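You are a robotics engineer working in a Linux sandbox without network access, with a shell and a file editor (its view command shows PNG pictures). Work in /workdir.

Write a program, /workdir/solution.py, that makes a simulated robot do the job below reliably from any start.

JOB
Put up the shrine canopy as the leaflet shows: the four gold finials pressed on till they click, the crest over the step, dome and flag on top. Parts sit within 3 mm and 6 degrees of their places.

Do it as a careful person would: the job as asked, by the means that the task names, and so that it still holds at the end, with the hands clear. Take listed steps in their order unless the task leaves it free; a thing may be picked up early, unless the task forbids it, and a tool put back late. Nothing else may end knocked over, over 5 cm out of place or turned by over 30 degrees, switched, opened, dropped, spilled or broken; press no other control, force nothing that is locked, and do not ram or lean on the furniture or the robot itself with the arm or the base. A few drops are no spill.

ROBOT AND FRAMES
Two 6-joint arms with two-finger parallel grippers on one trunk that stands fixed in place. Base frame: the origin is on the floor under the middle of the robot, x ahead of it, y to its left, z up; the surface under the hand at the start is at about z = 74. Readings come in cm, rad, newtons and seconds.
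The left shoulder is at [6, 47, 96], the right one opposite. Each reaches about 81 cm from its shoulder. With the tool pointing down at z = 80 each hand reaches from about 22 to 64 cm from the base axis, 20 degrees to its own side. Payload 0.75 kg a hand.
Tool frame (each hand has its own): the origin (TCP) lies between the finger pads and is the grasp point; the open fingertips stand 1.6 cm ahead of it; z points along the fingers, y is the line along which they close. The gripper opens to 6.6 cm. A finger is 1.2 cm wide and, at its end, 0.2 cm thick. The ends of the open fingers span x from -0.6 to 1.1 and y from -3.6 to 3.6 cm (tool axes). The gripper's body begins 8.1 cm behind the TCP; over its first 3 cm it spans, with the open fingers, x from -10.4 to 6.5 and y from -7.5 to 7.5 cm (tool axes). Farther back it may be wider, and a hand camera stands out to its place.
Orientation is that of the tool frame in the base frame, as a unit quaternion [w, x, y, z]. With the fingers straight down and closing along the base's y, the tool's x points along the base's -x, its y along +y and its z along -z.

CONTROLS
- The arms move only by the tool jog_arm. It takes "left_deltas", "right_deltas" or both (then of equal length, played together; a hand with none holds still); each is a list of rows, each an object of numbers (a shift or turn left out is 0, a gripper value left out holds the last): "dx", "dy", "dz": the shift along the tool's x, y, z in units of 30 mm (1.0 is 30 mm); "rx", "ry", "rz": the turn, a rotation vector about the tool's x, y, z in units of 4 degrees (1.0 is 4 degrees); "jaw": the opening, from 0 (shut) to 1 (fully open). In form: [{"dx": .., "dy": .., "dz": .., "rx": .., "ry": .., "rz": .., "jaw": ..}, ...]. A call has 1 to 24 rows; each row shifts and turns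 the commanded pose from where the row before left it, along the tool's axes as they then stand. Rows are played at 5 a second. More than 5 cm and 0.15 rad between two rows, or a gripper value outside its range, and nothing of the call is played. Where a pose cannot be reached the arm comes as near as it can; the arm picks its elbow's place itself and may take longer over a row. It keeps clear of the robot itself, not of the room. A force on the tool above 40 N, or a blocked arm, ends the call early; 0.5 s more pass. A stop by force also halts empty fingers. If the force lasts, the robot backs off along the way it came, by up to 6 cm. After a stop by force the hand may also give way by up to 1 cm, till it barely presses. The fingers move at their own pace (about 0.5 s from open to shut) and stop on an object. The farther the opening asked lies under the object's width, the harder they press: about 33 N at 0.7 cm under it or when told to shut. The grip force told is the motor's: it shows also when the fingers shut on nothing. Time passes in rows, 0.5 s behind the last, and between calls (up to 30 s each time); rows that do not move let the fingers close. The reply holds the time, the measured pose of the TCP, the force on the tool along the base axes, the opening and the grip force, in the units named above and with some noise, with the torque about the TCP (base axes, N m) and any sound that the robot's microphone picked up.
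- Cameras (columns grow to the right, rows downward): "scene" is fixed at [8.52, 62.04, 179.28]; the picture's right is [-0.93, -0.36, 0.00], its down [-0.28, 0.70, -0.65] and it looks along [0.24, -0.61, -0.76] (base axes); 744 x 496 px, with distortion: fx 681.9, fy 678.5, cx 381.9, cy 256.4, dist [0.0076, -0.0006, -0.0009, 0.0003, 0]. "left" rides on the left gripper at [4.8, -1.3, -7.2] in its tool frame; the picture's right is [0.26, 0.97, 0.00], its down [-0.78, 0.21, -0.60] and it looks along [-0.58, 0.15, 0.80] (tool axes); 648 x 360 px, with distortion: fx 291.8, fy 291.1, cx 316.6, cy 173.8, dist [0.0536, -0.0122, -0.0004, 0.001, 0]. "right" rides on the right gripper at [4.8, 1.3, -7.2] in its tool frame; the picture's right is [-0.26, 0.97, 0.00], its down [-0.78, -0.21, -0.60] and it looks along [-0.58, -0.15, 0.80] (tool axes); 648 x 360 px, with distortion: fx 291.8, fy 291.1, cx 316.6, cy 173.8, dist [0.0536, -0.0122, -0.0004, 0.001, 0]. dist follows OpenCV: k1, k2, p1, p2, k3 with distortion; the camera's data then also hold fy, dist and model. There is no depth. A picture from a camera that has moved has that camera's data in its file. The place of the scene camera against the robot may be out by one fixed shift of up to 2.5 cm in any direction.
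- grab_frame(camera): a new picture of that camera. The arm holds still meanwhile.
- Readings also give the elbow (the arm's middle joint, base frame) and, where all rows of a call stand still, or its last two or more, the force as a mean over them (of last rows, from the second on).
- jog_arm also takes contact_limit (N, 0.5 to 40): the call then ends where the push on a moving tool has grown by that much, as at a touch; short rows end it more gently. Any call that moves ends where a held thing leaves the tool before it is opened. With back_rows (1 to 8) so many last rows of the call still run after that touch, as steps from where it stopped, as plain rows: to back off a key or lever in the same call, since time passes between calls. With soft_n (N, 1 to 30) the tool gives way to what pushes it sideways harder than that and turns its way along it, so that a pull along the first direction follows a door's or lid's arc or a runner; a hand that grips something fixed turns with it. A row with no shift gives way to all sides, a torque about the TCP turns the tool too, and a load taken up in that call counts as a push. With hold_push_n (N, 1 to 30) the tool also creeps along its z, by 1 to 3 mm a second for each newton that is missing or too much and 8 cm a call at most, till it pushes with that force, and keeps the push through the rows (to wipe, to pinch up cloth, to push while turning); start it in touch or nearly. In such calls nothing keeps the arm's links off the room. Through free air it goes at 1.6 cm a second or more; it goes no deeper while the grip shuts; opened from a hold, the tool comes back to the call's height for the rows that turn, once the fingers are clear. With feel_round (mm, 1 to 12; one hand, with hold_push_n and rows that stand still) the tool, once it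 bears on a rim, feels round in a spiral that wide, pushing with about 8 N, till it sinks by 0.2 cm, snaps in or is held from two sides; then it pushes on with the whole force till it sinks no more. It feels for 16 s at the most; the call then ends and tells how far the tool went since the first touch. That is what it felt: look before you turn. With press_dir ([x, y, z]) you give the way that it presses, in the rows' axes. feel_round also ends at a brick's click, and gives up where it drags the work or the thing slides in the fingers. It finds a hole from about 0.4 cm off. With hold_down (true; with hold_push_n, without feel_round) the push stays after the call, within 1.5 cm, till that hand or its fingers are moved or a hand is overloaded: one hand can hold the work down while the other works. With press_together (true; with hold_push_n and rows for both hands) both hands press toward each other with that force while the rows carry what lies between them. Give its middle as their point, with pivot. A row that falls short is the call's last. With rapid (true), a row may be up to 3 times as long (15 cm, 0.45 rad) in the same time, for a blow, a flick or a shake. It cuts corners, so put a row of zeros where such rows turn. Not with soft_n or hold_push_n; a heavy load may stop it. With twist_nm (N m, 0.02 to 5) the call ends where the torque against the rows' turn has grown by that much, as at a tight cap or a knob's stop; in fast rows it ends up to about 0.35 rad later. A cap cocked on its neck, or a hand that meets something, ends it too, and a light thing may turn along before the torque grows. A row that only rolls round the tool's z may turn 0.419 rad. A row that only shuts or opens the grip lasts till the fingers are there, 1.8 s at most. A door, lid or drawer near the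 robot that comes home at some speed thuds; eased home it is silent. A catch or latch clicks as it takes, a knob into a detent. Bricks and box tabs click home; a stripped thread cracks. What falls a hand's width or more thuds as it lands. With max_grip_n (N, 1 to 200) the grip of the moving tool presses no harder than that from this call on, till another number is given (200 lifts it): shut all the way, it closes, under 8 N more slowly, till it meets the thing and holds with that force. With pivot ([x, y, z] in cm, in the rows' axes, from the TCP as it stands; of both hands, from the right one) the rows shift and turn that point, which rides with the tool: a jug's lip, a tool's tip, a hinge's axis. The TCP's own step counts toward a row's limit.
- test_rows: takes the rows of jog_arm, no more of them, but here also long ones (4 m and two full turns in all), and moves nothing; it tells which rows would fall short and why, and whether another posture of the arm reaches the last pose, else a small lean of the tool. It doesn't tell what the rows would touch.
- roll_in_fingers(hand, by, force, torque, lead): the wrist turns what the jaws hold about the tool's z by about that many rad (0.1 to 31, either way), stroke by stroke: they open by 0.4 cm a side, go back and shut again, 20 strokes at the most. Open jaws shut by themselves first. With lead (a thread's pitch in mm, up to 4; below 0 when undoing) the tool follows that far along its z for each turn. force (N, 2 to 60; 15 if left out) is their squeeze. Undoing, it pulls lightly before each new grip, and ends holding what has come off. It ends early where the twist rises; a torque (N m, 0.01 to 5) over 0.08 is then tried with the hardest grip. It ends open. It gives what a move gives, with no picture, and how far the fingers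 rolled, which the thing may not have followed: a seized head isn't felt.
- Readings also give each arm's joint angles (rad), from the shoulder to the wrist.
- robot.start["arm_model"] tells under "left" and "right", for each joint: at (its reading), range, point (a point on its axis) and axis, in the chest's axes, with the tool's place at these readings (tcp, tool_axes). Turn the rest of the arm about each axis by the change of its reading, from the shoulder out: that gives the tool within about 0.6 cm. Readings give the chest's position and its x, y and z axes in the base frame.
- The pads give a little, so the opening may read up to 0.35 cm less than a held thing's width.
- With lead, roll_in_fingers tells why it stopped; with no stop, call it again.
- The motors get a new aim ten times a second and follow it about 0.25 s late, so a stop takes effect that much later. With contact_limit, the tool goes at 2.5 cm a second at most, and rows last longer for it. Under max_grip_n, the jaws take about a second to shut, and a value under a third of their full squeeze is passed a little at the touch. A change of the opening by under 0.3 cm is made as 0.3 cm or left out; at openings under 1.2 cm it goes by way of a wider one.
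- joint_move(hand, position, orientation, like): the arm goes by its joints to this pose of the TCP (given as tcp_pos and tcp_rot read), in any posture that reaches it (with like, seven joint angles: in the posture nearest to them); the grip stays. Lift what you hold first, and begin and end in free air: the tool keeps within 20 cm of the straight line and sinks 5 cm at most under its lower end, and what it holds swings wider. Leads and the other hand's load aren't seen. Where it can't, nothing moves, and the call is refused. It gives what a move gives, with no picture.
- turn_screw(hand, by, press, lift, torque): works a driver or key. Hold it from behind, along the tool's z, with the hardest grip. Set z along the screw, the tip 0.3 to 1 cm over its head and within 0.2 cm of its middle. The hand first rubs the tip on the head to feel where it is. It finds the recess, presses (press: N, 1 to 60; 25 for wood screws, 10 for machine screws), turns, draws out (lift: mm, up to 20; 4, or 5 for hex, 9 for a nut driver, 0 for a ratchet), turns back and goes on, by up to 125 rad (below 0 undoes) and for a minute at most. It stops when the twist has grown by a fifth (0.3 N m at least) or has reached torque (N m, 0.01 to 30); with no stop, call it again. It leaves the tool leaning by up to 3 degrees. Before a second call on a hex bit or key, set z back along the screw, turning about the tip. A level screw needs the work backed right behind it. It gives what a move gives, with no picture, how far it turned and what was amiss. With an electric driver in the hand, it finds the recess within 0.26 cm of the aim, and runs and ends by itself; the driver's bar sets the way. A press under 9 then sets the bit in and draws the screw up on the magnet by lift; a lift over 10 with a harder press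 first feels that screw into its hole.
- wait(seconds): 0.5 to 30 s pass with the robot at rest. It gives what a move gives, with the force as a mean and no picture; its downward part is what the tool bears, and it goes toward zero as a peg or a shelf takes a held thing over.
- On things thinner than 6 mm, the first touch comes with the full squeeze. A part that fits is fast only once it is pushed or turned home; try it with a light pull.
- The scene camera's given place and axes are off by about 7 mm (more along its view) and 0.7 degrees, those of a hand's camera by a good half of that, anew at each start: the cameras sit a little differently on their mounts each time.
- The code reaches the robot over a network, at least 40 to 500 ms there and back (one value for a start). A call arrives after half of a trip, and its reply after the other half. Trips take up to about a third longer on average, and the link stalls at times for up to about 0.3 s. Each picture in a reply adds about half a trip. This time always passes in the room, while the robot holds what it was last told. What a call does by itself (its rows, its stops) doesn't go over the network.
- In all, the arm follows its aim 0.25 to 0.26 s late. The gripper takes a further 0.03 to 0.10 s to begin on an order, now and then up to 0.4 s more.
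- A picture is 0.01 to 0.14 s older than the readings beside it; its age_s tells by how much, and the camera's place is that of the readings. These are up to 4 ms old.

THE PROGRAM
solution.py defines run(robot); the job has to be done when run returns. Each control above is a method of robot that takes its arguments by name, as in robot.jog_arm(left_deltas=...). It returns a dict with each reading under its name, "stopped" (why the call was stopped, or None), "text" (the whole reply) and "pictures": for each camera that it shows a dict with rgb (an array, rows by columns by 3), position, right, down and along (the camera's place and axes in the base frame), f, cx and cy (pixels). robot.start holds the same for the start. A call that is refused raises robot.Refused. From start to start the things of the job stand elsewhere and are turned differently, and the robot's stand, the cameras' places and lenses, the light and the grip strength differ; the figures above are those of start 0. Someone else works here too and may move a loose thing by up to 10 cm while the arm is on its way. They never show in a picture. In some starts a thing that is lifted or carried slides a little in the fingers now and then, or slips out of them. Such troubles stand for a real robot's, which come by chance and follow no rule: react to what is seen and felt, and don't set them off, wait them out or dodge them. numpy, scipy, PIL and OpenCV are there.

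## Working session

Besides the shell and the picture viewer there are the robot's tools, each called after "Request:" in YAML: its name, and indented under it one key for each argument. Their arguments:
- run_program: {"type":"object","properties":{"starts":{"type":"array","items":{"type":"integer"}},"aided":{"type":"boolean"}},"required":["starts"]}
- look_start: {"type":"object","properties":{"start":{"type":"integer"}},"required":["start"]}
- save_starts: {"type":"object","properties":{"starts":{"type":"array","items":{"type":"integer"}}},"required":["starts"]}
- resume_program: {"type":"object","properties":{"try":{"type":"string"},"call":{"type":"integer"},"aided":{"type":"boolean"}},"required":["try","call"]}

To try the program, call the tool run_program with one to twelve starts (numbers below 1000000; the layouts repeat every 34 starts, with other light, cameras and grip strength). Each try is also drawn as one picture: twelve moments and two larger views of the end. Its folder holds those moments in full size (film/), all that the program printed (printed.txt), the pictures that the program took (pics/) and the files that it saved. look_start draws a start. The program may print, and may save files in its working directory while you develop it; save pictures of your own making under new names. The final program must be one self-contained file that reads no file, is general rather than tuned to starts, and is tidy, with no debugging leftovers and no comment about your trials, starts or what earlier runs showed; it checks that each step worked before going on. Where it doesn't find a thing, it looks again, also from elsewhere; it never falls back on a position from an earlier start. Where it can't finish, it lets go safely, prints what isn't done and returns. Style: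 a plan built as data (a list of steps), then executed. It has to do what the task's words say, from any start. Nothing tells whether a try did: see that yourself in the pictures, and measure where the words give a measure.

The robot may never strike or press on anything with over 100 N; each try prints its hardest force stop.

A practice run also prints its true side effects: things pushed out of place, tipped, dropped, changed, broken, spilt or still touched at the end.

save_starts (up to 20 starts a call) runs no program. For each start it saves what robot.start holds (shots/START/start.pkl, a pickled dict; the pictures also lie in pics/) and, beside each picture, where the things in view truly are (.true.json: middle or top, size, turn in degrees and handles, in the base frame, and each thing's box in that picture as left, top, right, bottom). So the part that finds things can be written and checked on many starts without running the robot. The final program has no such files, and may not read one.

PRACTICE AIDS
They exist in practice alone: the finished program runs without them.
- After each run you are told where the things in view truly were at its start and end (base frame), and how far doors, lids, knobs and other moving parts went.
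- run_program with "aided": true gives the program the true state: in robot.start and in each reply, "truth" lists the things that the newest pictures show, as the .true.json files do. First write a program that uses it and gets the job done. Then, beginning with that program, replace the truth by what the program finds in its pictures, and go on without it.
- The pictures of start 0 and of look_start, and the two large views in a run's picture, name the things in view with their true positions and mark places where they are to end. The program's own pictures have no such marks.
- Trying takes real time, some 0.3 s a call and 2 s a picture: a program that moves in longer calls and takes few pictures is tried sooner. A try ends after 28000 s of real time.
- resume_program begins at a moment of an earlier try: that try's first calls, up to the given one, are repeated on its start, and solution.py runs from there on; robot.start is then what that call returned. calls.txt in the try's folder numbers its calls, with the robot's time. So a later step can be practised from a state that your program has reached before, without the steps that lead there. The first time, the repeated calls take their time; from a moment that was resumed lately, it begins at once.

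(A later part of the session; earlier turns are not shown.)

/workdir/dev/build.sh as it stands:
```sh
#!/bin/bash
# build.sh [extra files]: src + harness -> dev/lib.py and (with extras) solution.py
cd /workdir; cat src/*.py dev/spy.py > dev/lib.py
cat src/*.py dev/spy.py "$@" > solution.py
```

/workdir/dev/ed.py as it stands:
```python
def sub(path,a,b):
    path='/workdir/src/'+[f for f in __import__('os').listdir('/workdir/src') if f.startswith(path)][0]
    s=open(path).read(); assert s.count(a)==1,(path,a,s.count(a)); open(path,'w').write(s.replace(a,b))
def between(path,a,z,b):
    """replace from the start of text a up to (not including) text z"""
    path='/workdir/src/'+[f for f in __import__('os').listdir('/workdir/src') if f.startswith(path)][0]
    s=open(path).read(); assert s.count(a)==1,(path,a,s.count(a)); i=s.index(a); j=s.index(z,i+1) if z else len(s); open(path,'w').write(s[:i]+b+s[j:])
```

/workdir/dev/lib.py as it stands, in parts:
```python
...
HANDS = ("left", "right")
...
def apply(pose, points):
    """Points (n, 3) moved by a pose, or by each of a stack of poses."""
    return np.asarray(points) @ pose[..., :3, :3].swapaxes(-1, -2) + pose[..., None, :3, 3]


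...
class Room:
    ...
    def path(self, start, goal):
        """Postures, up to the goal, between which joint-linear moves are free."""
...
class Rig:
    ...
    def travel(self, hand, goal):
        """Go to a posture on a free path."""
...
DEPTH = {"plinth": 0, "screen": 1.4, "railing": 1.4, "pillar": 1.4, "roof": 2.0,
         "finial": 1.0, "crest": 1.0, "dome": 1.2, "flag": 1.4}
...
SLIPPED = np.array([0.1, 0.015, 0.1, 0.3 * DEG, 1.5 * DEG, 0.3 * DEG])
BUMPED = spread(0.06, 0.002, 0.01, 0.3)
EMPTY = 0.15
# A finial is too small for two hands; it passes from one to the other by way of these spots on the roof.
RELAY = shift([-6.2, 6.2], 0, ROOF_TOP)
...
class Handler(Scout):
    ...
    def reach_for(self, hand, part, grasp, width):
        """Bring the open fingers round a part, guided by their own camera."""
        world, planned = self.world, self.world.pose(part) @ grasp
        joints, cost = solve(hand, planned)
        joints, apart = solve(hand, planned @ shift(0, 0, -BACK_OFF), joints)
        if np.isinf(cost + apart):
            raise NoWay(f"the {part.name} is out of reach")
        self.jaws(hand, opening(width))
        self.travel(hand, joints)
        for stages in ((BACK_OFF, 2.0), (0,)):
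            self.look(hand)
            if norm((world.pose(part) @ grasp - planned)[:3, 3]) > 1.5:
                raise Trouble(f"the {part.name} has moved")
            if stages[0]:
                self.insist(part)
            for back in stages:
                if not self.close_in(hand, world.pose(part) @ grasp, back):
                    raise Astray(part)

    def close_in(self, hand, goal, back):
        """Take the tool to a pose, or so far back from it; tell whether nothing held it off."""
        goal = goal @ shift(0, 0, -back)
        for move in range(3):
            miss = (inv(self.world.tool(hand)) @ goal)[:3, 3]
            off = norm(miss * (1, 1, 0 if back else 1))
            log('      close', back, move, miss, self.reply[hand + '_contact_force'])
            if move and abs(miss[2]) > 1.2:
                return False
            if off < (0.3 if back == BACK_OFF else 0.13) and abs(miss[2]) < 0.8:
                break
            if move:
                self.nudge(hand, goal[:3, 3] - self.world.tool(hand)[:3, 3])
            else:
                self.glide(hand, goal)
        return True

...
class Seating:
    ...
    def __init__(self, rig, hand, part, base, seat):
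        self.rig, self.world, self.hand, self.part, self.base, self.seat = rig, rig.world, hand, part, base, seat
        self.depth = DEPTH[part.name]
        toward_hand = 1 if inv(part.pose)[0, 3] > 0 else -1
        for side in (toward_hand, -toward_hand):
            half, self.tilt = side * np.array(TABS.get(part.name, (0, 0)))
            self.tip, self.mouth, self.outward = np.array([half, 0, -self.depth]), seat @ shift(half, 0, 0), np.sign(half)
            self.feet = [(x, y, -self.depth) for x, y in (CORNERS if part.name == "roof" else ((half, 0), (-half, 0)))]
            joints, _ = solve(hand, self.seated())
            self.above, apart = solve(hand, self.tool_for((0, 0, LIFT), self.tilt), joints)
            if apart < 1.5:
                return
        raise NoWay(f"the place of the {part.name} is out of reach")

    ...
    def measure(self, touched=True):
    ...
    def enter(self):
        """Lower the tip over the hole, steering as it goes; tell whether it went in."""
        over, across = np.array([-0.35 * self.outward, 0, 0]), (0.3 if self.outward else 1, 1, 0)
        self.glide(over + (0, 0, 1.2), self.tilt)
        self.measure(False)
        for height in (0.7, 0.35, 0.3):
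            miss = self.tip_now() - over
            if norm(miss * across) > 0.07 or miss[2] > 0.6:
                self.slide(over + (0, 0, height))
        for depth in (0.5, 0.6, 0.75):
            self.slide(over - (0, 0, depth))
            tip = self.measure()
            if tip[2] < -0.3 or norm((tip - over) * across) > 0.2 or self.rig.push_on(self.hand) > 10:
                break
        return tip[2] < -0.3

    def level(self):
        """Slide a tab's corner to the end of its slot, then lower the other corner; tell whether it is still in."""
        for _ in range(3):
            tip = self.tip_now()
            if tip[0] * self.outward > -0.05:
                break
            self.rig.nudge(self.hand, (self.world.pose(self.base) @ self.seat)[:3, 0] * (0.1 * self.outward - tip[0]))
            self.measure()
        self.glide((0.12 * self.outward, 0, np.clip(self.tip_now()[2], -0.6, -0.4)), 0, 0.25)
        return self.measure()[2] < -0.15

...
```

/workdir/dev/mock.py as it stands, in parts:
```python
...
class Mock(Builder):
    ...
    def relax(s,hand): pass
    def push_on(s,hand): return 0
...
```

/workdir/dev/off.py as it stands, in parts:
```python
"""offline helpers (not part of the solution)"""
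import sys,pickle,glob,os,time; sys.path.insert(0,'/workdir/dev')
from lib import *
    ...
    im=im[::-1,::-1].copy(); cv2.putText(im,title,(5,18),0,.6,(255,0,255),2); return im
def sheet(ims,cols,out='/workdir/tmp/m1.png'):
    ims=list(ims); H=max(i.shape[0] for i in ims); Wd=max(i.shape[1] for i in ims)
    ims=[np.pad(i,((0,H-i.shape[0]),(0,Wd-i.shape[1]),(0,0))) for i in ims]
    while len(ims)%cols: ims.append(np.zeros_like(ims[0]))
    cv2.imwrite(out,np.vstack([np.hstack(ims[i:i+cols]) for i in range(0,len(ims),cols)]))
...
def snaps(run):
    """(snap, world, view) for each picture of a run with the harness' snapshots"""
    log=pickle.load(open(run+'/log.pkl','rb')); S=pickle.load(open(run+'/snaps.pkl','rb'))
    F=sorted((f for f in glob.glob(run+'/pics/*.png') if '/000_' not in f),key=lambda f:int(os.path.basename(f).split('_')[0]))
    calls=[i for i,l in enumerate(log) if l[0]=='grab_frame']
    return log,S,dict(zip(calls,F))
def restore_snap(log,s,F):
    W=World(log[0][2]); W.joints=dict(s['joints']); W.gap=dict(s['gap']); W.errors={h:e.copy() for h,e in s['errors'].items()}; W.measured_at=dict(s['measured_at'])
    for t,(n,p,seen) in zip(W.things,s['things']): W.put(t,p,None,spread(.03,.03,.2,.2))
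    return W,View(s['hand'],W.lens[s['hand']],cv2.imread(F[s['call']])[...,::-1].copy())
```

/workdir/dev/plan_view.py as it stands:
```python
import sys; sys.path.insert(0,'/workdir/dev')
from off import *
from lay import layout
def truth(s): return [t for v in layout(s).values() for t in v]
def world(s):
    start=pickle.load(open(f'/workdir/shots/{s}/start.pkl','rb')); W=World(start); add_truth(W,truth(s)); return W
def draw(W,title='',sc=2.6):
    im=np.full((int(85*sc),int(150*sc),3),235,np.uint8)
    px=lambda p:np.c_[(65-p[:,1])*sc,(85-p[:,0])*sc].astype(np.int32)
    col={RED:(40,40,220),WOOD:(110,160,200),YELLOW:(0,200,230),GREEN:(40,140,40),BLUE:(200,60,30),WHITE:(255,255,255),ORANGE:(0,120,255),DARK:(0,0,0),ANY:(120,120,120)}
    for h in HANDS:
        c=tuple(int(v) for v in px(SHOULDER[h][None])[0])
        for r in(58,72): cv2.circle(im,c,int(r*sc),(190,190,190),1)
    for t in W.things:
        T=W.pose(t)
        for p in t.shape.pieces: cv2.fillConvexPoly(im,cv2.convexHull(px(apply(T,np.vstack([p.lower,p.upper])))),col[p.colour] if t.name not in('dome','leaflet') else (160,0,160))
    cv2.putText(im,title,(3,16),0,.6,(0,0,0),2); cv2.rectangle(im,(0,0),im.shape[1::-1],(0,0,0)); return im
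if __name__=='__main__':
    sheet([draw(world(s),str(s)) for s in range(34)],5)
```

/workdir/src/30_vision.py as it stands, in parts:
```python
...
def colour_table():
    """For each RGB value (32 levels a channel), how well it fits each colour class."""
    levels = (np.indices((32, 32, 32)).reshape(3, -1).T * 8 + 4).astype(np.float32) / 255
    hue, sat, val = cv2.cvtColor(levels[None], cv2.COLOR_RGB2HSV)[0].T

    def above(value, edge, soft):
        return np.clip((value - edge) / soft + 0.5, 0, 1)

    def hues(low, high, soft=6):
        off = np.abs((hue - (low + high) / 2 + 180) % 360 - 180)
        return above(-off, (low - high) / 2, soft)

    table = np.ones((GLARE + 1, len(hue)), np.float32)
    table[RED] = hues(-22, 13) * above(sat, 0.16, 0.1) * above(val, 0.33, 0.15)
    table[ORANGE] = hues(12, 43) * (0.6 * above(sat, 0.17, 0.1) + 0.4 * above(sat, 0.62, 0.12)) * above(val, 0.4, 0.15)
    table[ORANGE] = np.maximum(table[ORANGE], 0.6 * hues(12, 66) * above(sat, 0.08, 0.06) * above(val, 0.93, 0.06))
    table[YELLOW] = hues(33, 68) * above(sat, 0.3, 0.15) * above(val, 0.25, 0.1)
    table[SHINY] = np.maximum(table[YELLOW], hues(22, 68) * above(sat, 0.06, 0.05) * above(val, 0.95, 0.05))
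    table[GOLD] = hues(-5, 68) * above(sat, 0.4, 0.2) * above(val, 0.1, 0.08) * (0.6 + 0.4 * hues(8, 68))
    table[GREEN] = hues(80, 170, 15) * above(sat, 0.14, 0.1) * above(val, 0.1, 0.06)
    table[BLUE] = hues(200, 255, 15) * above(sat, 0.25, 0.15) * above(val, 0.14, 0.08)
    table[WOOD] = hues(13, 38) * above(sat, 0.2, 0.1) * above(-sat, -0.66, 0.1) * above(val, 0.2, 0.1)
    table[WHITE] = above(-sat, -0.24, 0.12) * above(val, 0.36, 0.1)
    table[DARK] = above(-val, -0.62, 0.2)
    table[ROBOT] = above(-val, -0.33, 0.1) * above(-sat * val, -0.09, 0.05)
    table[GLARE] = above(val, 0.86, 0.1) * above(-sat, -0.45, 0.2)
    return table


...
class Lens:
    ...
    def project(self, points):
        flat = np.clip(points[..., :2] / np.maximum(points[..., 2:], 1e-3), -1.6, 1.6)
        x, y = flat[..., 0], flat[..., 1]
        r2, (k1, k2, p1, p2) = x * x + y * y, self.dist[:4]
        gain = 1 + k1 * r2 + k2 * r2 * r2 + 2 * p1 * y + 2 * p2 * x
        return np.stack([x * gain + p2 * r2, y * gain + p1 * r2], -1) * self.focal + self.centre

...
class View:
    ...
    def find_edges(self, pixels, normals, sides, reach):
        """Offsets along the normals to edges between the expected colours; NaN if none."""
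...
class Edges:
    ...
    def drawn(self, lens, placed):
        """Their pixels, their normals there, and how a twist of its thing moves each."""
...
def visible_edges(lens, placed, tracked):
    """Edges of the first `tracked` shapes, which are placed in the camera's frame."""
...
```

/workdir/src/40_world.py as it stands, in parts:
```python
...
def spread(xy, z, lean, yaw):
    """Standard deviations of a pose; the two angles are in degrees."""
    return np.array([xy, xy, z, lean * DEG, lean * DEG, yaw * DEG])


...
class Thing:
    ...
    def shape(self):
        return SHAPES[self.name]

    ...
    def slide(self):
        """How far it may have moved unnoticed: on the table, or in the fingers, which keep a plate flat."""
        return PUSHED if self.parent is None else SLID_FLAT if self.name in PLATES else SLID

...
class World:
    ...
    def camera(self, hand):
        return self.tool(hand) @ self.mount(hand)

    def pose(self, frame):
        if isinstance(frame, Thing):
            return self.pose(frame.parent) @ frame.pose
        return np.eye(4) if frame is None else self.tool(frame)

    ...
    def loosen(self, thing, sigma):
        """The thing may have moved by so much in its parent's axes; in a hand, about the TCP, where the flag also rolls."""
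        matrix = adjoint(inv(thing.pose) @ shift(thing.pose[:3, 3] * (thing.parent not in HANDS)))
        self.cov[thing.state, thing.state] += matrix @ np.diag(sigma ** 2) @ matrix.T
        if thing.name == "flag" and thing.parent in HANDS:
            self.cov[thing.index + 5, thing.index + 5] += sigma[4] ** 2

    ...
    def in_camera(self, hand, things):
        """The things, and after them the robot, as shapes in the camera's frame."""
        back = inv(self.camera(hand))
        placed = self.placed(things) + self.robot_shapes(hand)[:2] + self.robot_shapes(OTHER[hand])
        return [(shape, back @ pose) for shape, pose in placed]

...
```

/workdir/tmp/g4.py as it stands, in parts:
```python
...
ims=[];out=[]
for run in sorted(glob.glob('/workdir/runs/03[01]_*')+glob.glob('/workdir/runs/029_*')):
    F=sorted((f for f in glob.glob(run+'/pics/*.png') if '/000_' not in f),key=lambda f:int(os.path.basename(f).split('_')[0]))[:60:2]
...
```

```bash
cd /workdir && awk '/== dome/,0' runs/031_start32/log.txt | cut -c1-200 | grep -v "close [25]"
```

```text
 942 == dome t 1039.3 cpu 191
 942 dome right 40 cost 0.1 0.0 [0. 0. 6.]
 949       close 0 0 [-0.04  0.09  2.06] [1.6, 0.4, 4.7]
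 950       close 0 1 [0.01 0.06 0.03] [2.3, 0.2, 5.9]
 952 TEXT jog_arm stopped in row 10 (right hand): the held thing left the tool; the commanded pose is now the measured one
 952 !! TROUBLE stopped in row 10 (right hand): the held thing left the tool; the commanded pose is now the measured one | fit bring fetch take pick lift glide play call
 964    confirm dome [True, True]
 964 dome right 95 cost 0.2 0.0 [0. 0. 6.]
 970       close 0 0 [ 0.02 -0.    2.12] [2.9, 0.2, 6.1]
 971       close 0 1 [0.04 0.   0.09] [4.3, -0.5, 4.0]
 983    tip [ 0.   -0.19  2.91] rot [ 0.48  0.3  -0.23] [-2.9, -4.0, -0.4] 78/87 47/85 119/125 238/297 [([39.7, -9.0, 98.3], 0)]
 986    tip [-0.08 -0.03  1.1 ] rot [-0.02  0.01 -0.15] [15.0, 16.3, 4.4] 78/90 44/79 125/138 233/292 [([39.5, -9.1, 96.5], 0)]
 991    tip [-0.05 -0.07 -0.43] rot [ 0.03  0.09 -0.4 ] [7.1, 9.3, 5.2] 68/78 40/61 133/141 250/300 [([39.6, -9.1, 95.0], 0)]
 994    tip [ 0.01 -0.02 -1.13] rot [ 0.08 -0.01 -0.19] [10.1, 11.5, 6.4] 75/86 36/52 135/143 228/293 [([39.5, -9.0, 94.3], 0)]
 999    seated [-0.03  0.04  0.06  0.51  0.1   0.  ] 89/95 41/62 [([39.5, -9.0, 94.3], 0)]
 999 == flag t 1106.8 cpu 201
 999 flag right 547 cost 8.7 100.0 [0.   1.28 0.42]
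1009       close 0 0 [0.06 0.05 2.04] [4.8, 1.9, 3.4]
1010       close 0 1 [0.05 0.04 0.01] [4.3, 1.5, 2.9]
1029       close 0 0 [0.46 0.18 1.84] [-6.0, 5.6, -0.8]
1030       close 0 1 [0.26 0.16 0.1 ] [-7.3, 7.6, 4.9]
1031       close 0 2 [0.2  0.12 0.05] [-6.1, 7.9, 0.0]
1049    tip [-0.08 -0.11  2.88] rot [ 0.59  0.28 -0.07] [-6.6, 9.3, -1.2] 30/40 56/59 0/0 60/61 [([39.3, -10.6, 103.8], 1)]
1052    tip [ 0.06 -0.09  0.99] rot [-0.1   0.2  -0.13] [3.1, -4.2, 4.5] 32/40 58/61 0/0 56/59 [([39.4, -10.7, 101.9], 0)]
1057    tip [ 0.09  0.09 -0.12] rot [-0.26 -1.6  -0.42] [6.3, -7.7, 10.1] 25/31 51/52 0/0 49/50 [([39.6, -10.7, 100.9], 0)]
1061    tip [-0.12  0.08  1.35] rot [0.34 0.39 0.02] [2.7, -1.6, -3.6] 29/42 60/61 0/0 59/62 [([39.5, -10.7, 102.3], 2)]
1067    tip [ 0.08  0.13 -0.12] rot [ 1.09 -0.24  0.29] [7.2, -7.7, 4.1] 34/42 45/47 0/0 51/53 [([39.6, -10.8, 100.8], 2)]
1070    tip [ 0.08  0.12 -0.13] rot [ 1.46 -0.33  0.54] [12.1, -14.2, 3.4] 32/40 45/49 0/0 49/52 [([39.5, -10.8, 100.8], 2)]
1073    tip [ 0.04  0.14 -0.17] rot [ 1.86 -0.76  0.84] [13.1, -13.6, 3.4] 33/39 50/56 0/0 47/49 [([39.5, -10.7, 100.9], 2)]
1079    tip [0.07 0.05 2.11] rot [ 2.05 -0.79  0.45] [0.6, -1.5, -4.7] 34/41 62/63 0/0 61/62 [([39.4, -10.7, 103.1], 2)]
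1082    tip [ 0.08 -0.15  1.04] rot [-0.31  0.16 -0.05] [-12.5, 13.8, -3.3] 31/39 59/62 0/0 65/69 [([39.3, -10.8, 101.9], 1)]
1087    tip [ 0.05  0.04 -0.09] rot [-0.32 -0.33 -0.19] [4.6, -3.8, 7.2] 32/40 51/54 0/0 57/59 [([39.5, -10.8, 100.9], 0)]
1090    tip [ 0.07  0.04 -0.08] rot [-0.44 -0.65 -0.09] [5.4, -5.3, 8.7] 33/42 55/56 0/0 57/59 [([39.6, -10.9, 100.9], 0)]
1093    tip [ 0.09  0.04 -0.11] rot [-0.4  -1.53  3.42] [5.9, -4.2, 8.4] 26/37 51/60 0/0 59/62 [([39.6, -10.9, 100.9], 1)]
1097    tip [ 0.05 -0.05  0.95] rot [-0.08  0.13 -0.08] [-13.4, 14.0, -3.1] 23/36 56/67 0/0 65/75 [([39.3, -11.0, 101.9], 1)]
1103    tip [0.2  0.08 0.02] rot [ 0.74 -0.49  0.37] [5.8, -5.2, 3.7] 26/31 43/52 0/0 55/60 [([39.4, -11.0, 101.0], 1)]
1108    tip [0.16 0.08 1.87] rot [ 1.03 -0.45  0.17] [0.4, -1.5, -5.8] 25/33 51/59 0/0 63/70 [([39.4, -11.0, 102.8], 1)]
1111    tip [ 0.02 -0.04  0.99] rot [ 0.08  0.37 -0.29] [-2.5, 0.1, 2.0] 28/36 49/58 0/0 62/65 [([39.3, -10.9, 101.9], 1)]
1117    tip [-0.    0.14 -0.14] rot [0.34 0.25 1.4 ] [13.5, -14.4, 4.2] 26/32 45/60 0/0 48/52 [([39.5, -10.9, 100.8], 1)]
1120    tip [-0.    0.15 -0.14] rot [0.7  0.48 1.67] [13.7, -13.8, 3.2] 28/32 47/60 0/0 56/58 [([39.5, -10.9, 100.8], 1)]
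1123    tip [ 0.08  0.17 -0.14] rot [ 0.89 -0.63  1.44] [12.2, -12.1, 4.8] 27/31 46/61 0/0 52/55 [([39.5, -10.9, 100.9], 1)]
1127    tip [-0.05 -0.14  0.93] rot [0.02 0.48 0.14] [-13.3, 12.8, -2.4] 26/31 44/60 0/0 59/60 [([39.2, -10.9, 101.9], 1)]
1132    tip [ 0.05  0.14 -0.15] rot [-0.2   0.19  1.48] [0.6, -2.8, 7.4] 30/33 44/60 0/0 48/54 [([39.5, -11.0, 100.8], 1)]
1135    tip [ 0.19  0.15 -0.17] rot [ 0.17 -0.73  1.42] [13.3, -14.7, 3.5] 29/33 43/56 0/0 52/56 [([39.5, -11.0, 100.8], 0)]
1138    tip [0.13 0.24 1.69] rot [ 0.35 -0.52  1.44] [-0.9, 1.3, -5.8] 29/33 49/66 0/0 60/67 [([39.6, -11.0, 102.7], 1)]
1141    tip [ 0.07 -0.12  1.06] rot [-0.12  0.31  0.23] [-14.1, 13.3, -3.8] 28/33 45/58 0/0 66/68 [([39.2, -10.9, 102.0], 1)]
1147    tip [ 0.05  0.18 -0.13] rot [ 0.59 -0.1   0.97] [4.3, -3.4, -0.6] 30/33 45/55 0/0 55/58 [([39.5, -10.9, 100.8], 1)]
1150    tip [-0.03  0.17 -0.15] rot [ 1.22 -0.4   0.85] [12.8, -14.0, 1.4] 28/32 43/60 0/0 51/55 [([39.5, -10.8, 100.8], 1)]
1153    tip [-0.02  0.17 -0.15] rot [ 1.54 -1.03  1.14] [14.0, -13.7, 4.5] 29/33 43/57 0/0 54/58 [([39.4, -10.8, 100.8], 1)]
1157    tip [ 0.   -0.1   1.01] rot [-0.14  0.21 -0.07] [-14.0, 14.7, -3.9] 28/32 45/63 0/0 67/70 [([39.3, -10.9, 101.9], 1)]
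1163    tip [ 0.05  0.17 -0.13] rot [ 0.4   0.12 -5.26] [1.3, -0.3, -0.1] 27/31 50/53 0/0 54/58 [([39.5, -10.9, 100.8], 1)]
1166    tip [ 0.01  0.19 -0.15] rot [ 0.89  0.56 -5.94] [14.2, -15.3, 3.2] 34/39 43/46 0/0 54/58 [([39.5, -10.9, 100.8], 1)]
1169    tip [ 0.04  0.18 -0.14] rot [ 1.46 -0.88 -2.58] [13.5, -14.8, 3.9] 28/33 47/56 0/0 55/58 [([39.4, -10.8, 100.8], 1)]
1175    tip [0.21 0.03 2.09] rot [ 1.71 -1.12 -3.04] [1.4, -2.3, -5.3] 26/38 46/63 0/0 65/90 [([39.4, -10.8, 103.0], 1)]
1175 !! TROUBLE the flag does not go in | fit bring seat run
1184    tip [0.14 0.08 3.26] rot [ 0.66 -0.86  2.89] [2.4, -2.0, -4.0] 29/34 42/59 0/0 79/92 [([39.5, -10.9, 104.2], 1)]
1187    tip [0.   0.05 1.  ] rot [ 0.07  0.31 -0.1 ] [-6.9, 7.3, -0.4] 28/33 42/59 0/0 77/91 [([39.4, -10.8, 101.9], 2)]
1192    tip [ 0.06  0.04 -0.17] rot [ 0.09 -0.62  0.39] [3.0, -1.8, 7.9] 30/33 30/45 0/0 61/72 [([39.4, -10.9, 100.8], 1)]
1195    tip [ 0.09  0.08 -0.2 ] rot [-0.1  -0.73  0.53] [8.8, -10.3, 8.7] 27/32 35/50 0/0 67/75 [([39.4, -10.9, 100.8], 1)]
1198    tip [ 0.1   0.07 -0.21] rot [ 0.   -1.13 -2.81] [9.1, -10.2, 4.9] 26/30 34/44 0/0 66/75 [([39.4, -10.9, 100.8], 0)]
1202    tip [-0.07  0.14  1.32] rot [ 0.42  0.01 -0.28] [13.8, -15.0, 2.4] 29/37 46/55 0/0 72/84 [([39.5, -10.8, 102.4], 1)]
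1208    tip [ 0.12  0.11 -0.22] rot [ 1.38 -0.75  3.07] [3.7, -2.5, 5.0] 30/34 34/50 0/0 64/71 [([39.4, -10.9, 100.8], 1)]
1211    tip [ 0.06  0.09 -0.24] rot [ 1.57 -0.24  3.41] [13.3, -15.4, 1.4] 27/32 34/48 0/0 63/73 [([39.4, -10.9, 100.8], 2)]
1214    tip [ 0.04  0.08 -0.26] rot [ 1.79 -0.89  3.4 ] [13.5, -14.1, 2.6] 28/32 34/45 0/0 62/69 [([39.4, -10.9, 100.9], 2)]
1220    tip [ 0.43 -0.02  2.43] rot [ 1.42  0.89 -4.11] [2.4, -3.0, -4.3] 30/32 68/77 0/0 57/81 [([39.2, -10.8, 103.2], 2)]
1223    tip [-0.45 -0.06  1.05] rot [ 0.33 -1.55  7.36] [13.2, -15.1, 1.4] 30/32 39/58 0/0 67/86 [([39.5, -10.3, 102.1], 1)]
1229    tip [ 0.08  0.11 -0.15] rot [ 0.72 -3.49  7.8 ] [7.2, -7.7, 9.2] 27/31 26/40 0/0 63/70 [([39.7, -10.8, 100.9], 2)]
1232    tip [0.29 0.23 0.05] rot [ 1.06 -2.43  0.31] [10.4, -9.8, 6.5] 28/33 51/61 0/0 61/69 [([39.7, -10.7, 100.9], 2)]
1236    tip [-0.27  0.    0.83] rot [ 0.03  0.48 -0.32] [-10.3, 13.8, -3.6] 33/42 72/76 0/0 66/83 [([39.6, -10.4, 101.7], 1)]
1242    tip [ 0.02  0.05 -0.13] rot [ 0.1   0.21 -0.14] [3.6, -1.7, 6.2] 35/43 55/61 0/0 62/72 [([39.6, -10.7, 100.7], 0)]
1245    tip [ 0.02  0.05 -0.83] rot [ 0.21  0.56 -0.13] [3.7, -3.3, 5.1] 32/45 41/48 0/0 60/67 [([39.6, -10.6, 100.0], 0)]
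1248    tip [-0.04 -0.08 -1.43] rot [-0.23  0.16  0.13] [5.4, -5.7, 6.5] 35/43 34/40 0/0 61/70 [([39.6, -10.6, 99.5], 0)]
1253    seated [-0.   -0.01 -0.01 -0.12  0.39 -0.46] 37/42 52/63 [([39.6, -10.6, 99.4], 0)]
1259    confirm flag [True, True]
1259 == look the shrine over t 1340.7 cpu 233
1271    final crest [-0.09  0.04 -0.02 -0.19  0.49  0.  ]
1271    final flag [ 0.01 -0.01 -0.02 -0.3  -0.13 -0.34]
1273 END t 1371.3 cpu 236
```

```bash
cd /workdir && awk '/== back screen/,/== put the tray/' runs/031_start3/log.txt | cut -c1-200 | grep -v "close [25]"; for s in 8 33; do echo; awk '/== back screen/,/TROUBLE/' runs/031_start$s/log.txt | cut -c1-200; done; grep -B4 -A4 TROUBLE runs/031_start12/log.txt runs/031_start29/log.txt -h | cut -c1-200
```

```text
 133 == back screen t 227.5 cpu 92
 133 screen left 29 cost 9.5 60.0 [-5.33  0.    7.85]
 145       close 0 0 [0.13 0.02 1.83] [8.1, -2.4, 0.5]
 146       close 0 1 [ 0.16 -0.07 -0.02] [-19.9, 5.9, 3.8]
 147       close 0 2 [-0.04  0.08  0.03] [-20.2, 6.1, 4.3]
 160    tip [-0.37 -0.01  2.39] rot [-0.32 -3.52 -0.12] [-0.3, 1.6, 2.2] 20/29 61/65 69/79 104/110 [([47.3, -14.2, 85.5], 4)]
 163    tip [0.2  0.05 0.85] rot [-0.34 -4.7  -0.03] [-13.1, 13.4, 3.6] 18/29 62/63 84/96 101/102 [([47.4, -14.6, 84.1], 5)]
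 167    tip [ 0.29  0.03 -0.63] rot [-0.39 -5.02 -0.13] [-8.2, 9.1, 3.8] 21/28 41/43 88/102 68/68 [([47.3, -14.7, 82.6], 5)]
 170    tip [ 0.22  0.   -0.86] rot [-0.13 -5.09 -0.03] [2.7, -2.7, 1.4] 13/28 39/42 86/101 65/67 [([47.3, -14.6, 82.4], 5)]
 173    tip [ 0.19 -0.   -1.  ] rot [-0.06 -5.9  -0.08] [13.2, -14.4, -0.1] 23/26 35/38 85/100 66/69 [([47.3, -14.5, 82.4], 6)]
 176    tip [ 0.03 -0.01 -1.03] rot [ 0.69 -5.95 -0.12] [14.7, -15.7, -0.2] 14/26 40/46 83/99 65/65 [([47.2, -14.3, 82.3], 6)]
 179    tip [-0.07  0.03 -0.84] rot [ 0.17  0.1  -0.15] [-15.2, 14.0, 3.0] 13/23 53/53 90/108 43/43 [([47.2, -14.8, 82.0], 0)]
 182    tip [ 0.04  0.07 -1.4 ] rot [ 0.16 -0.07 -0.32] [-13.6, 14.8, 6.1] 12/39 52/53 94/111 45/45 [([47.2, -14.8, 81.5], 0)]
 187    seated [ 0.05 -0.15  0.03 -0.47 -0.54 -2.05] 31/65 54/58 [([47.2, -14.9, 81.5], 0)]
 197    relocated screen [ 42 105] [45 67] [ 47.54 -15.25  77.13] 2.5525439164003707
 201    confirm screen [None, None, True, True]
 201 !! TROUBLE the screen does not sit in its place | fit bring seat
 201 screen right 7 cost 0.1 0.0 [0.  0.  8.3]
 207       close 0 0 [ 0.06 -0.06  2.09] [3.7, 3.7, 5.9]
 208       close 0 1 [-0.    0.07  0.08] [2.7, 3.2, 4.7]
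 220    tip [-0.1  -0.02  2.91] rot [-0.23 -3.57  0.53] [-2.8, -2.2, 1.0] 8/17 78/80 71/78 140/160 [([47.1, -14.3, 86.1], 4)]
 223    tip [0.46 0.08 1.22] rot [ 0.11 -4.92  0.02] [3.0, 2.9, 2.6] 9/19 78/82 57/68 149/159 [([47.2, -14.7, 84.5], 5)]
 229    tip [ 0.29  0.09 -0.42] rot [ 0.1  -4.86 -0.07] [3.9, 2.6, 4.4] 9/9 63/69 38/48 105/112 [([47.1, -14.5, 82.9], 5)]
 232    tip [ 0.35  0.08 -0.88] rot [ 0.07 -5.33 -0.16] [-13.6, -13.5, -1.4] 8/9 55/58 36/48 117/124 [([47.1, -14.5, 82.4], 5)]
 235    tip [ 0.15  0.1  -0.97] rot [ 0.04 -5.61 -0.14] [-15.6, -16.2, -1.1] 9/9 53/56 34/47 114/121 [([47.2, -14.3, 82.4], 6)]
 238    tip [ 0.13  0.15 -0.94] rot [ 0.05 -5.77 -0.44] [-15.5, -16.6, -2.2] 8/8 56/57 42/53 102/111 [([47.2, -14.1, 82.4], 6)]
 241    tip [ 0.08  0.13 -0.64] rot [ 0.01 -0.34 -0.31] [17.1, 13.3, -1.9] 8/8 55/59 37/52 101/109 [([47.2, -14.6, 82.3], 0)]
 244    tip [ 0.1   0.13 -1.37] rot [ 0.31 -0.16 -0.19] [4.4, 3.1, 3.6] 8/8 55/58 32/45 104/109 [([47.1, -14.6, 81.6], 0)]
 249    seated [ 0.01 -0.    0.   -0.38  0.13 -0.01] 8/11 87/92 [([47.2, -14.7, 81.5], 0)]
 256    relocated screen [40 86] [42 53] [ 47.47 -14.78  76.77] 0.5177242483427309
 257    relocated screen [40 91] [45 54] [ 47.49 -14.79  76.75] 0.6496748124199838
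 258    relocated screen [40 88] [44 55] [ 47.51 -14.77  76.73] 0.6885995267817115
 259    confirm screen [None, None, None, True]
 259 == put the tray back t 379.2 cpu 117

 171 == back screen t 287.1 cpu 102
 171 screen left 26 cost 7.7 45.0 [-5.25  0.    7.95]
 178 !! TROUBLE the screen is not where it was | fit bring fetch take pick reach_for insist

 183 == back screen t 280.3 cpu 94
 183 screen left 14 cost 0.8 15.0 [-3.4  0.   7.6]
 192 !! TROUBLE the screen is not where it was | fit bring fetch take pick reach_for insist
 165       close 0 2 [0.   0.14 0.04] [-16.4, 5.8, 3.5]
 170    drawn [ 0.18  0.85  0.02  0.01 -0.14  1.57] [ 0.01  0.32 -0.3  -0.28  0.02  0.96] 0.48 208/280 279/334
 173    drawn [ 0.17  1.    0.04  0.02 -0.16  2.15] [ 0.03  0.32 -0.34 -0.51  0.13  1.24] 0.5 206/278 286/339
 176    drawn [ 0.14  0.96  0.06 -0.01 -0.18  2.23] [ 0.03  0.32 -0.36 -0.53  0.14  1.49] 0.5 206/278 291/344
 190 !! TROUBLE the railing is not where it was | reach_screen draw_tray draw reach_for insist
 198    confirm parts tray [True, True]
 201    relocated railing [39 50] [59 59] [52.42 16.95 76.03] 0.993406912011844
 203    confirm railing [None, True, True]
 210       close 5.0 0 [ 0.04 -0.03 -0.07] [1.1, -1.9, 3.5]
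--
 417    seated [-0.07  0.01 -0.    0.63  0.02 -0.36] 20/20 52/81 [([46.7, -21.4, 78.0], 0)]
 424    confirm railing [True, True]
 424 == left railing t 556.0 cpu 131
 424 railing left 74 cost 7.6 45.0 [-3.01  0.    2.81]
 430 !! TROUBLE the railing is not where it was | fit bring fetch take pick reach_for insist
 435    confirm parts tray [True, True]
 438    relocated railing [25 57] [56 56] [52.82 16.76 76.02] 0.726066247303079
 442    confirm railing [None, True, True]
 442 railing left 73 cost 7.7 45.0 [-3.01  0.    2.81]
--
1031    tip [-0.1  -0.19 -0.68] rot [0.38 9.65 1.7 ] [5.3, 6.9, 6.2] 14/18 20/27 46/88 30/41 [([39.4, -14.6, 92.2], 9)]
1034    tip [-0.25 -0.14 -0.69] rot [ 1.3  10.41  1.18] [7.0, 7.8, 7.3] 13/17 11/24 50/88 31/42 [([39.5, -14.8, 92.2], 8)]
1037    tip [-0.03 -0.13 -0.68] rot [ 0.51 -2.39  0.13] [-9.8, -7.8, -0.7] 17/20 13/19 47/79 20/39 [([39.5, -14.3, 92.0], 4)]
1040    tip [-0.2  -0.08 -1.06] rot [ 0.12  0.97 -0.31] [9.7, 10.5, 0.6] 13/16 9/31 45/77 19/41 [([39.6, -14.3, 91.7], 2)]
1040 !! TROUBLE the crest is not where it was | fit bring seat run lower measure insist
1051    confirm crest [True, True]
1063 REFUSED joint_move it found no way there; nothing moved
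1069    followed crest [24 55] [36 52]
1069    tip [0.31 0.16 3.7 ] rot [0.26 6.09 1.45] [-3.0, -3.9, 1.5] 18/26 36/52 108/157 47/61 [([39.7, -14.8, 96.1], 10)]
--
 192    confirm screen [True, True]
 192 == put the tray back t 291.9 cpu 86
 192 == right railing t 291.9 cpu 86
 192 railing left 74 cost 7.6 45.0 [-3.01  0.    2.81]
 199 !! TROUBLE the railing is not where it was | fit bring fetch take pick reach_for insist
 204    confirm parts tray [True, True]
 208    confirm railing [True, True]
 208 railing left 73 cost 7.8 45.0 [-3.01  0.    2.81]
 213       close 5.0 0 [ 0.01 -0.1   0.06] [-7.5, -1.3, 3.1]
```

```bash
cd /workdir && cat > tmp/z2.py <<'E'
"""z2.py run:name[:ix]:call ... zoomed overlays"""
import sys; sys.path.insert(0,'/workdir/dev')
from off import *
ims=[]; C={}
for a in sys.argv[1:]:
    r,name,*ix,k=a.split(':'); run=sorted(glob.glob('/workdir/runs/'+r+'*'),key=len)[0]; k=int(k)
    if run not in C: C[run]=snaps(run)
    log,S,F=C[run]; s=min(S,key=lambda s:abs(s['call']-k)); W,v=restore_snap(log,s,F)
    cand=[(t,u[2]) for t,u in zip(W.things,s['things']) if t.name==name]
    t,sn=cand[int(ix[0])] if ix else max(cand,key=lambda c:c[1][1]-c[1][0])
    P=apply(inv(W.camera(v.hand))@W.pose(t),t.shape.corners); px=np.clip(v.lens.project(P),0,v.lens.size); c=(px.min(0)+px.max(0))/2; r_=max(25,(px.max(0)-px.min(0)).max()/2+10)
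    sc=200/r_; M=np.array([[sc,0,200-sc*c[0]],[0,sc,200-sc*c[1]]])
    im=cv2.warpAffine(np.clip(v.image,0,255).astype(np.uint8),M,(400,400),flags=cv2.INTER_CUBIC)
    things=[t]+[u for u in W.things if u is not t and not u.lost]
    placed=W.in_camera(v.hand,things); e=visible_edges(v.lens,placed,1); p,n,m=e.drawn(v.lens,placed)
    off=v.find_edges(p,n,e.sides,np.full(len(p),2.5)) if len(p) else []
    for q,o in zip(p,off): cv2.circle(im,tuple(int(x) for x in M@np.r_[q,1]),2,(0,255,0) if abs(o)<1.2 else (255,0,255),-1)
    cv2.putText(im,'%s %d %s %s'%(r[4:],s['call'],v.hand,sn),(4,14),0,0.5,(0,255,255),1); ims.append(im)
while len(ims)%4: ims.append(0*ims[0])
cv2.imwrite('/workdir/tmp/m1.png',np.vstack([np.hstack(ims[i:i+4]) for i in range(0,len(ims),4)])[...,::-1])
E
python3 tmp/z2.py 031_start3:screen:186 031_start3:screen:187 031_start3:screen:194 031_start3:screen:197 031_start3:screen:256 031_start3:screen:259 031_start8:screen:178 031_start33:screen:192 031_start12:railing:190 031_start12:railing:430 031_start29:railing:199 031_start12:crest:1040
```

```text
(no output)
```

View /workdir/tmp/m1.png

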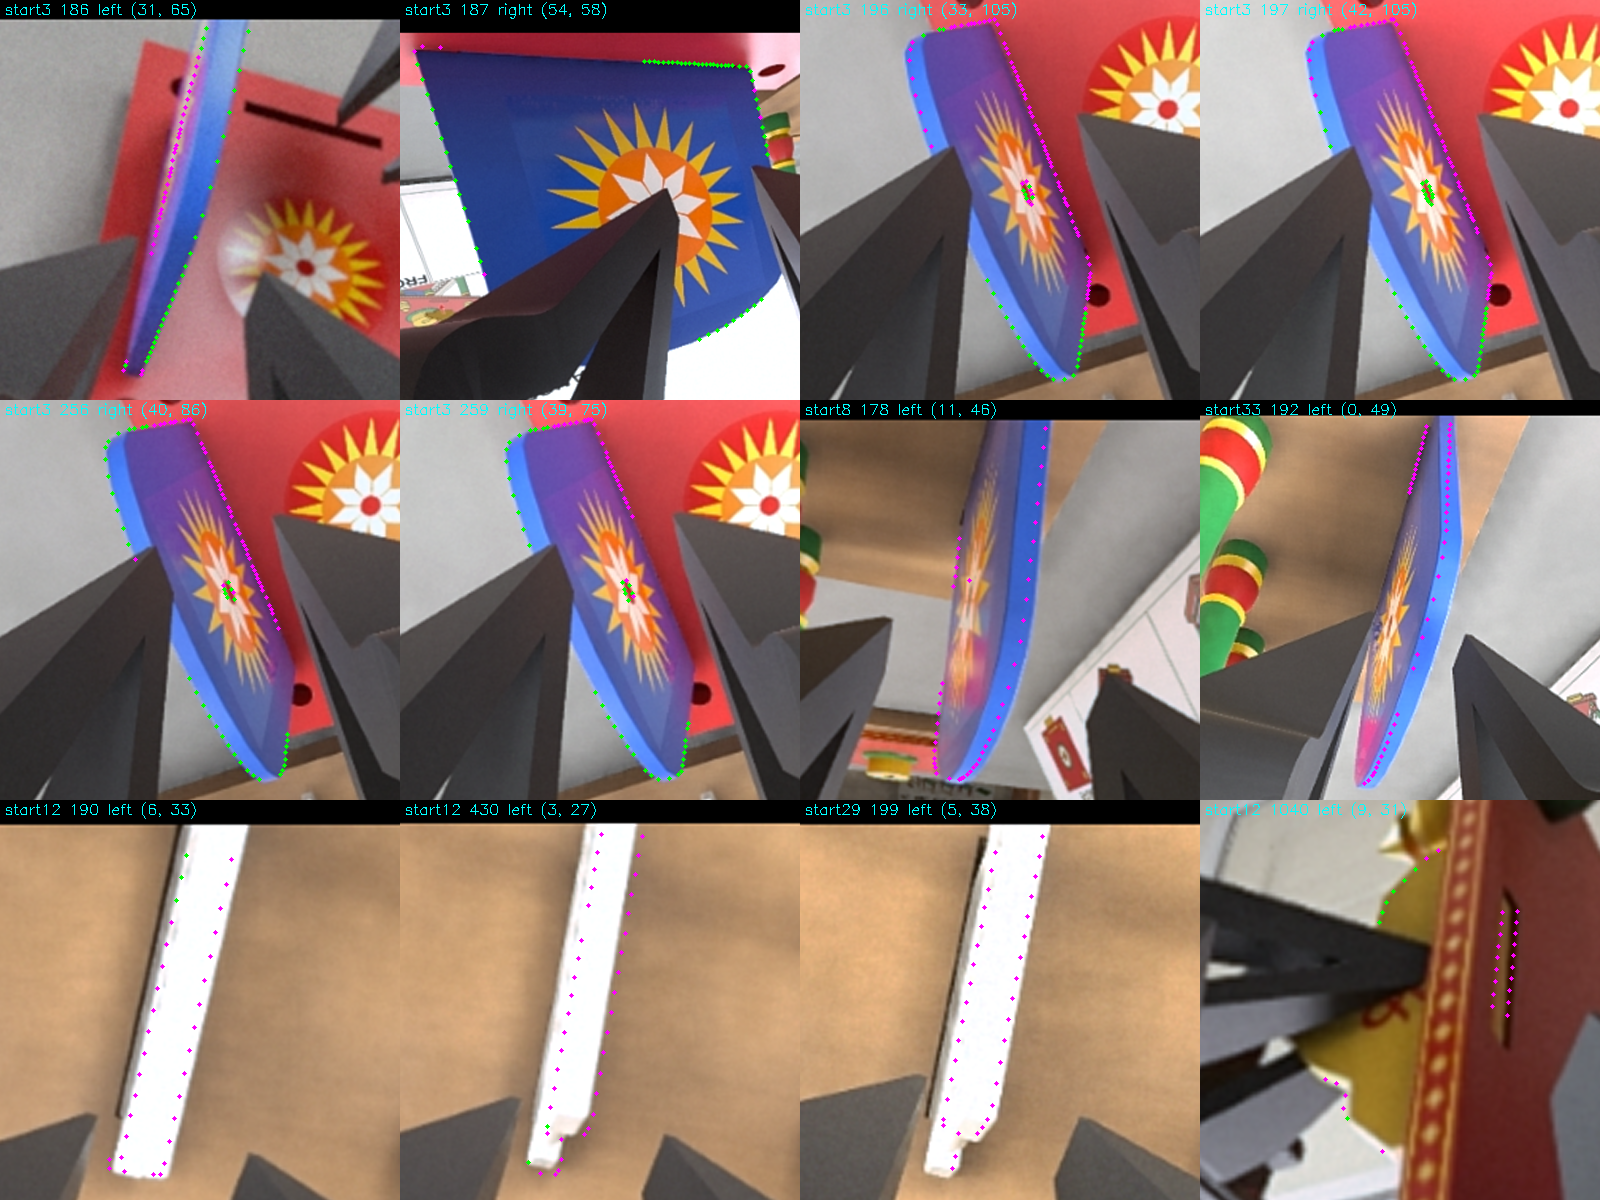

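```bash
cd /workdir && cat > tmp/e2.py <<'E'
import sys; sys.path.insert(0,'/workdir/dev')
from ed import *
sub('30','hues(200, 255, 15)','hues(200, 305, 15)')
sub('80','''BUMPED = spread(0.06, 0.002, 0.01, 0.3)
''','''BUMPED = spread(0.06, 0.002, 0.01, 0.3)
SEEN_FROM_AFAR = spread(0.07, 0.02, 1.2, 1.0)
''')
sub('80','''        self.travel(hand, joints)
        for stages in''','''        self.travel(hand, joints)
        if part.parent not in HANDS:
            world.loosen(part, SEEN_FROM_AFAR)
        for stages in''')
sub('80','''            if move and abs(miss[2]) > 1.2:
                return False
''','''            if move and (abs(miss[2]) > 1.2 or self.push_on(hand) > 20):
                self.relax(hand)
                return norm(miss) < 0.5
''')
sub('85','''        self.depth = DEPTH[part.name]
''','''        self.depth, self.drift = DEPTH[part.name], np.zeros(3)
''')
between('85','''        for depth in (0.5, 0.6, 0.75):''','''    def level(self)''','''        for depth in (0.5, 0.6, 0.75):
            self.slide(over - self.drift - (0, 0, depth))
            tip = self.measure()
            if tip[2] < -0.3:
                return True
            miss = (tip - over) * across
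            self.drift = np.clip(self.drift + 0.35 * miss, -0.25, 0.25)
            if norm(miss) > 0.2 or self.rig.push_on(self.hand) > 10:
                break
        return False

''')
E
python3 tmp/e2.py; bash dev/build.sh; python3 tmp/z2.py 031_start3:screen:186 031_start3:screen:194 031_start3:screen:256 031_start12:crest:1040; cat dev/sum.py; (FAST=1 OMP_NUM_THREADS=1 timeout 550 python3 dev/mock.py 2 2>&1 | tail -5)
```

```text
"""sum.py run: troubles and final truth check of each start of a run"""
import sys,glob,pickle,numpy as np,re
def check(T):
    g=lambda n:[t for t in T if t['name']==n]; p=g('canopy plinth')[0]; a=np.radians(p['yaw']); R=np.array([[np.cos(a),-np.sin(a)],[np.sin(a),np.cos(a)]])
    loc=lambda t:np.r_[R.T@(np.array(t['centre'][:2])-p['centre'][:2])-(0,.9),t['centre'][2]]
    C=[(x,y) for x in(-7.4,7.4) for y in(-5.9,5.9)]; bad=[]
    want=[('pillar',(x,y,83.2)) for x,y in C]+[('gold finial',(x,y,91.7)) for x,y in C]+[('back screen',(0,5.9,81.5)),('side railing',(7.4,0,78)),('side railing',(-7.4,0,78)),('canopy roof',(0,0,90.7)),('crest',(0,-6.8,91.6)),('dome',(0,0,94.3)),('saffron flag',(1.35,0,99.4))]
    for n,w in want:
        ts=g(n)
        if not ts: bad.append(n+'?'); continue
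        t=min(ts,key=lambda t:np.linalg.norm(loc(t)-w)); d=loc(t)-w
        if np.linalg.norm(d)>.27 or t['tilt']>3 or ('finial' in n and d[2]>.05): bad.append('%s%s'%(n.split()[-1],np.round(d,1)))
    f=g('saffron flag'); return bad,(f[0]['yaw']-p['yaw']) if f else None
for r in sorted(glob.glob('/workdir/runs/%s*'%sys.argv[1])):
    L=open(r+'/log.txt').read().split('\n'); step=''
    try:
        P=pickle.load(open(r+'/log.pkl','rb')); T=[rep['truth'] for _,_,rep in P if rep.get('truth')]
        res=check(T[-1]) if T else 'unaided'
    except Exception as e: res=repr(e)
    print('##',r.split('/')[-1],L[-2].strip()[:40],'bad,flagyaw',res)
    last=None
    for l in L:
        if '==' in l: step=l.split('==')[1].split(' t ')[0]
        if 'TROUBLE' in l or ('TEXT' in l and 'snap' not in l) or 'Error' in l:
            s=l.replace('!! TROUBLE ','').replace('fit bring ','')[:170]
            if s[5:]!=last: print('  ',s,'@'+step)
            last=s[5:]
2 cpu 70 91 flR90 DOWN DRAW-pl scL30 raL45 raL16 piL45 piL15 piL30 piL15 roR15 fiL45 fiL30 fiL15 fiL0 crR15 doR120 > flR105 > OK
```

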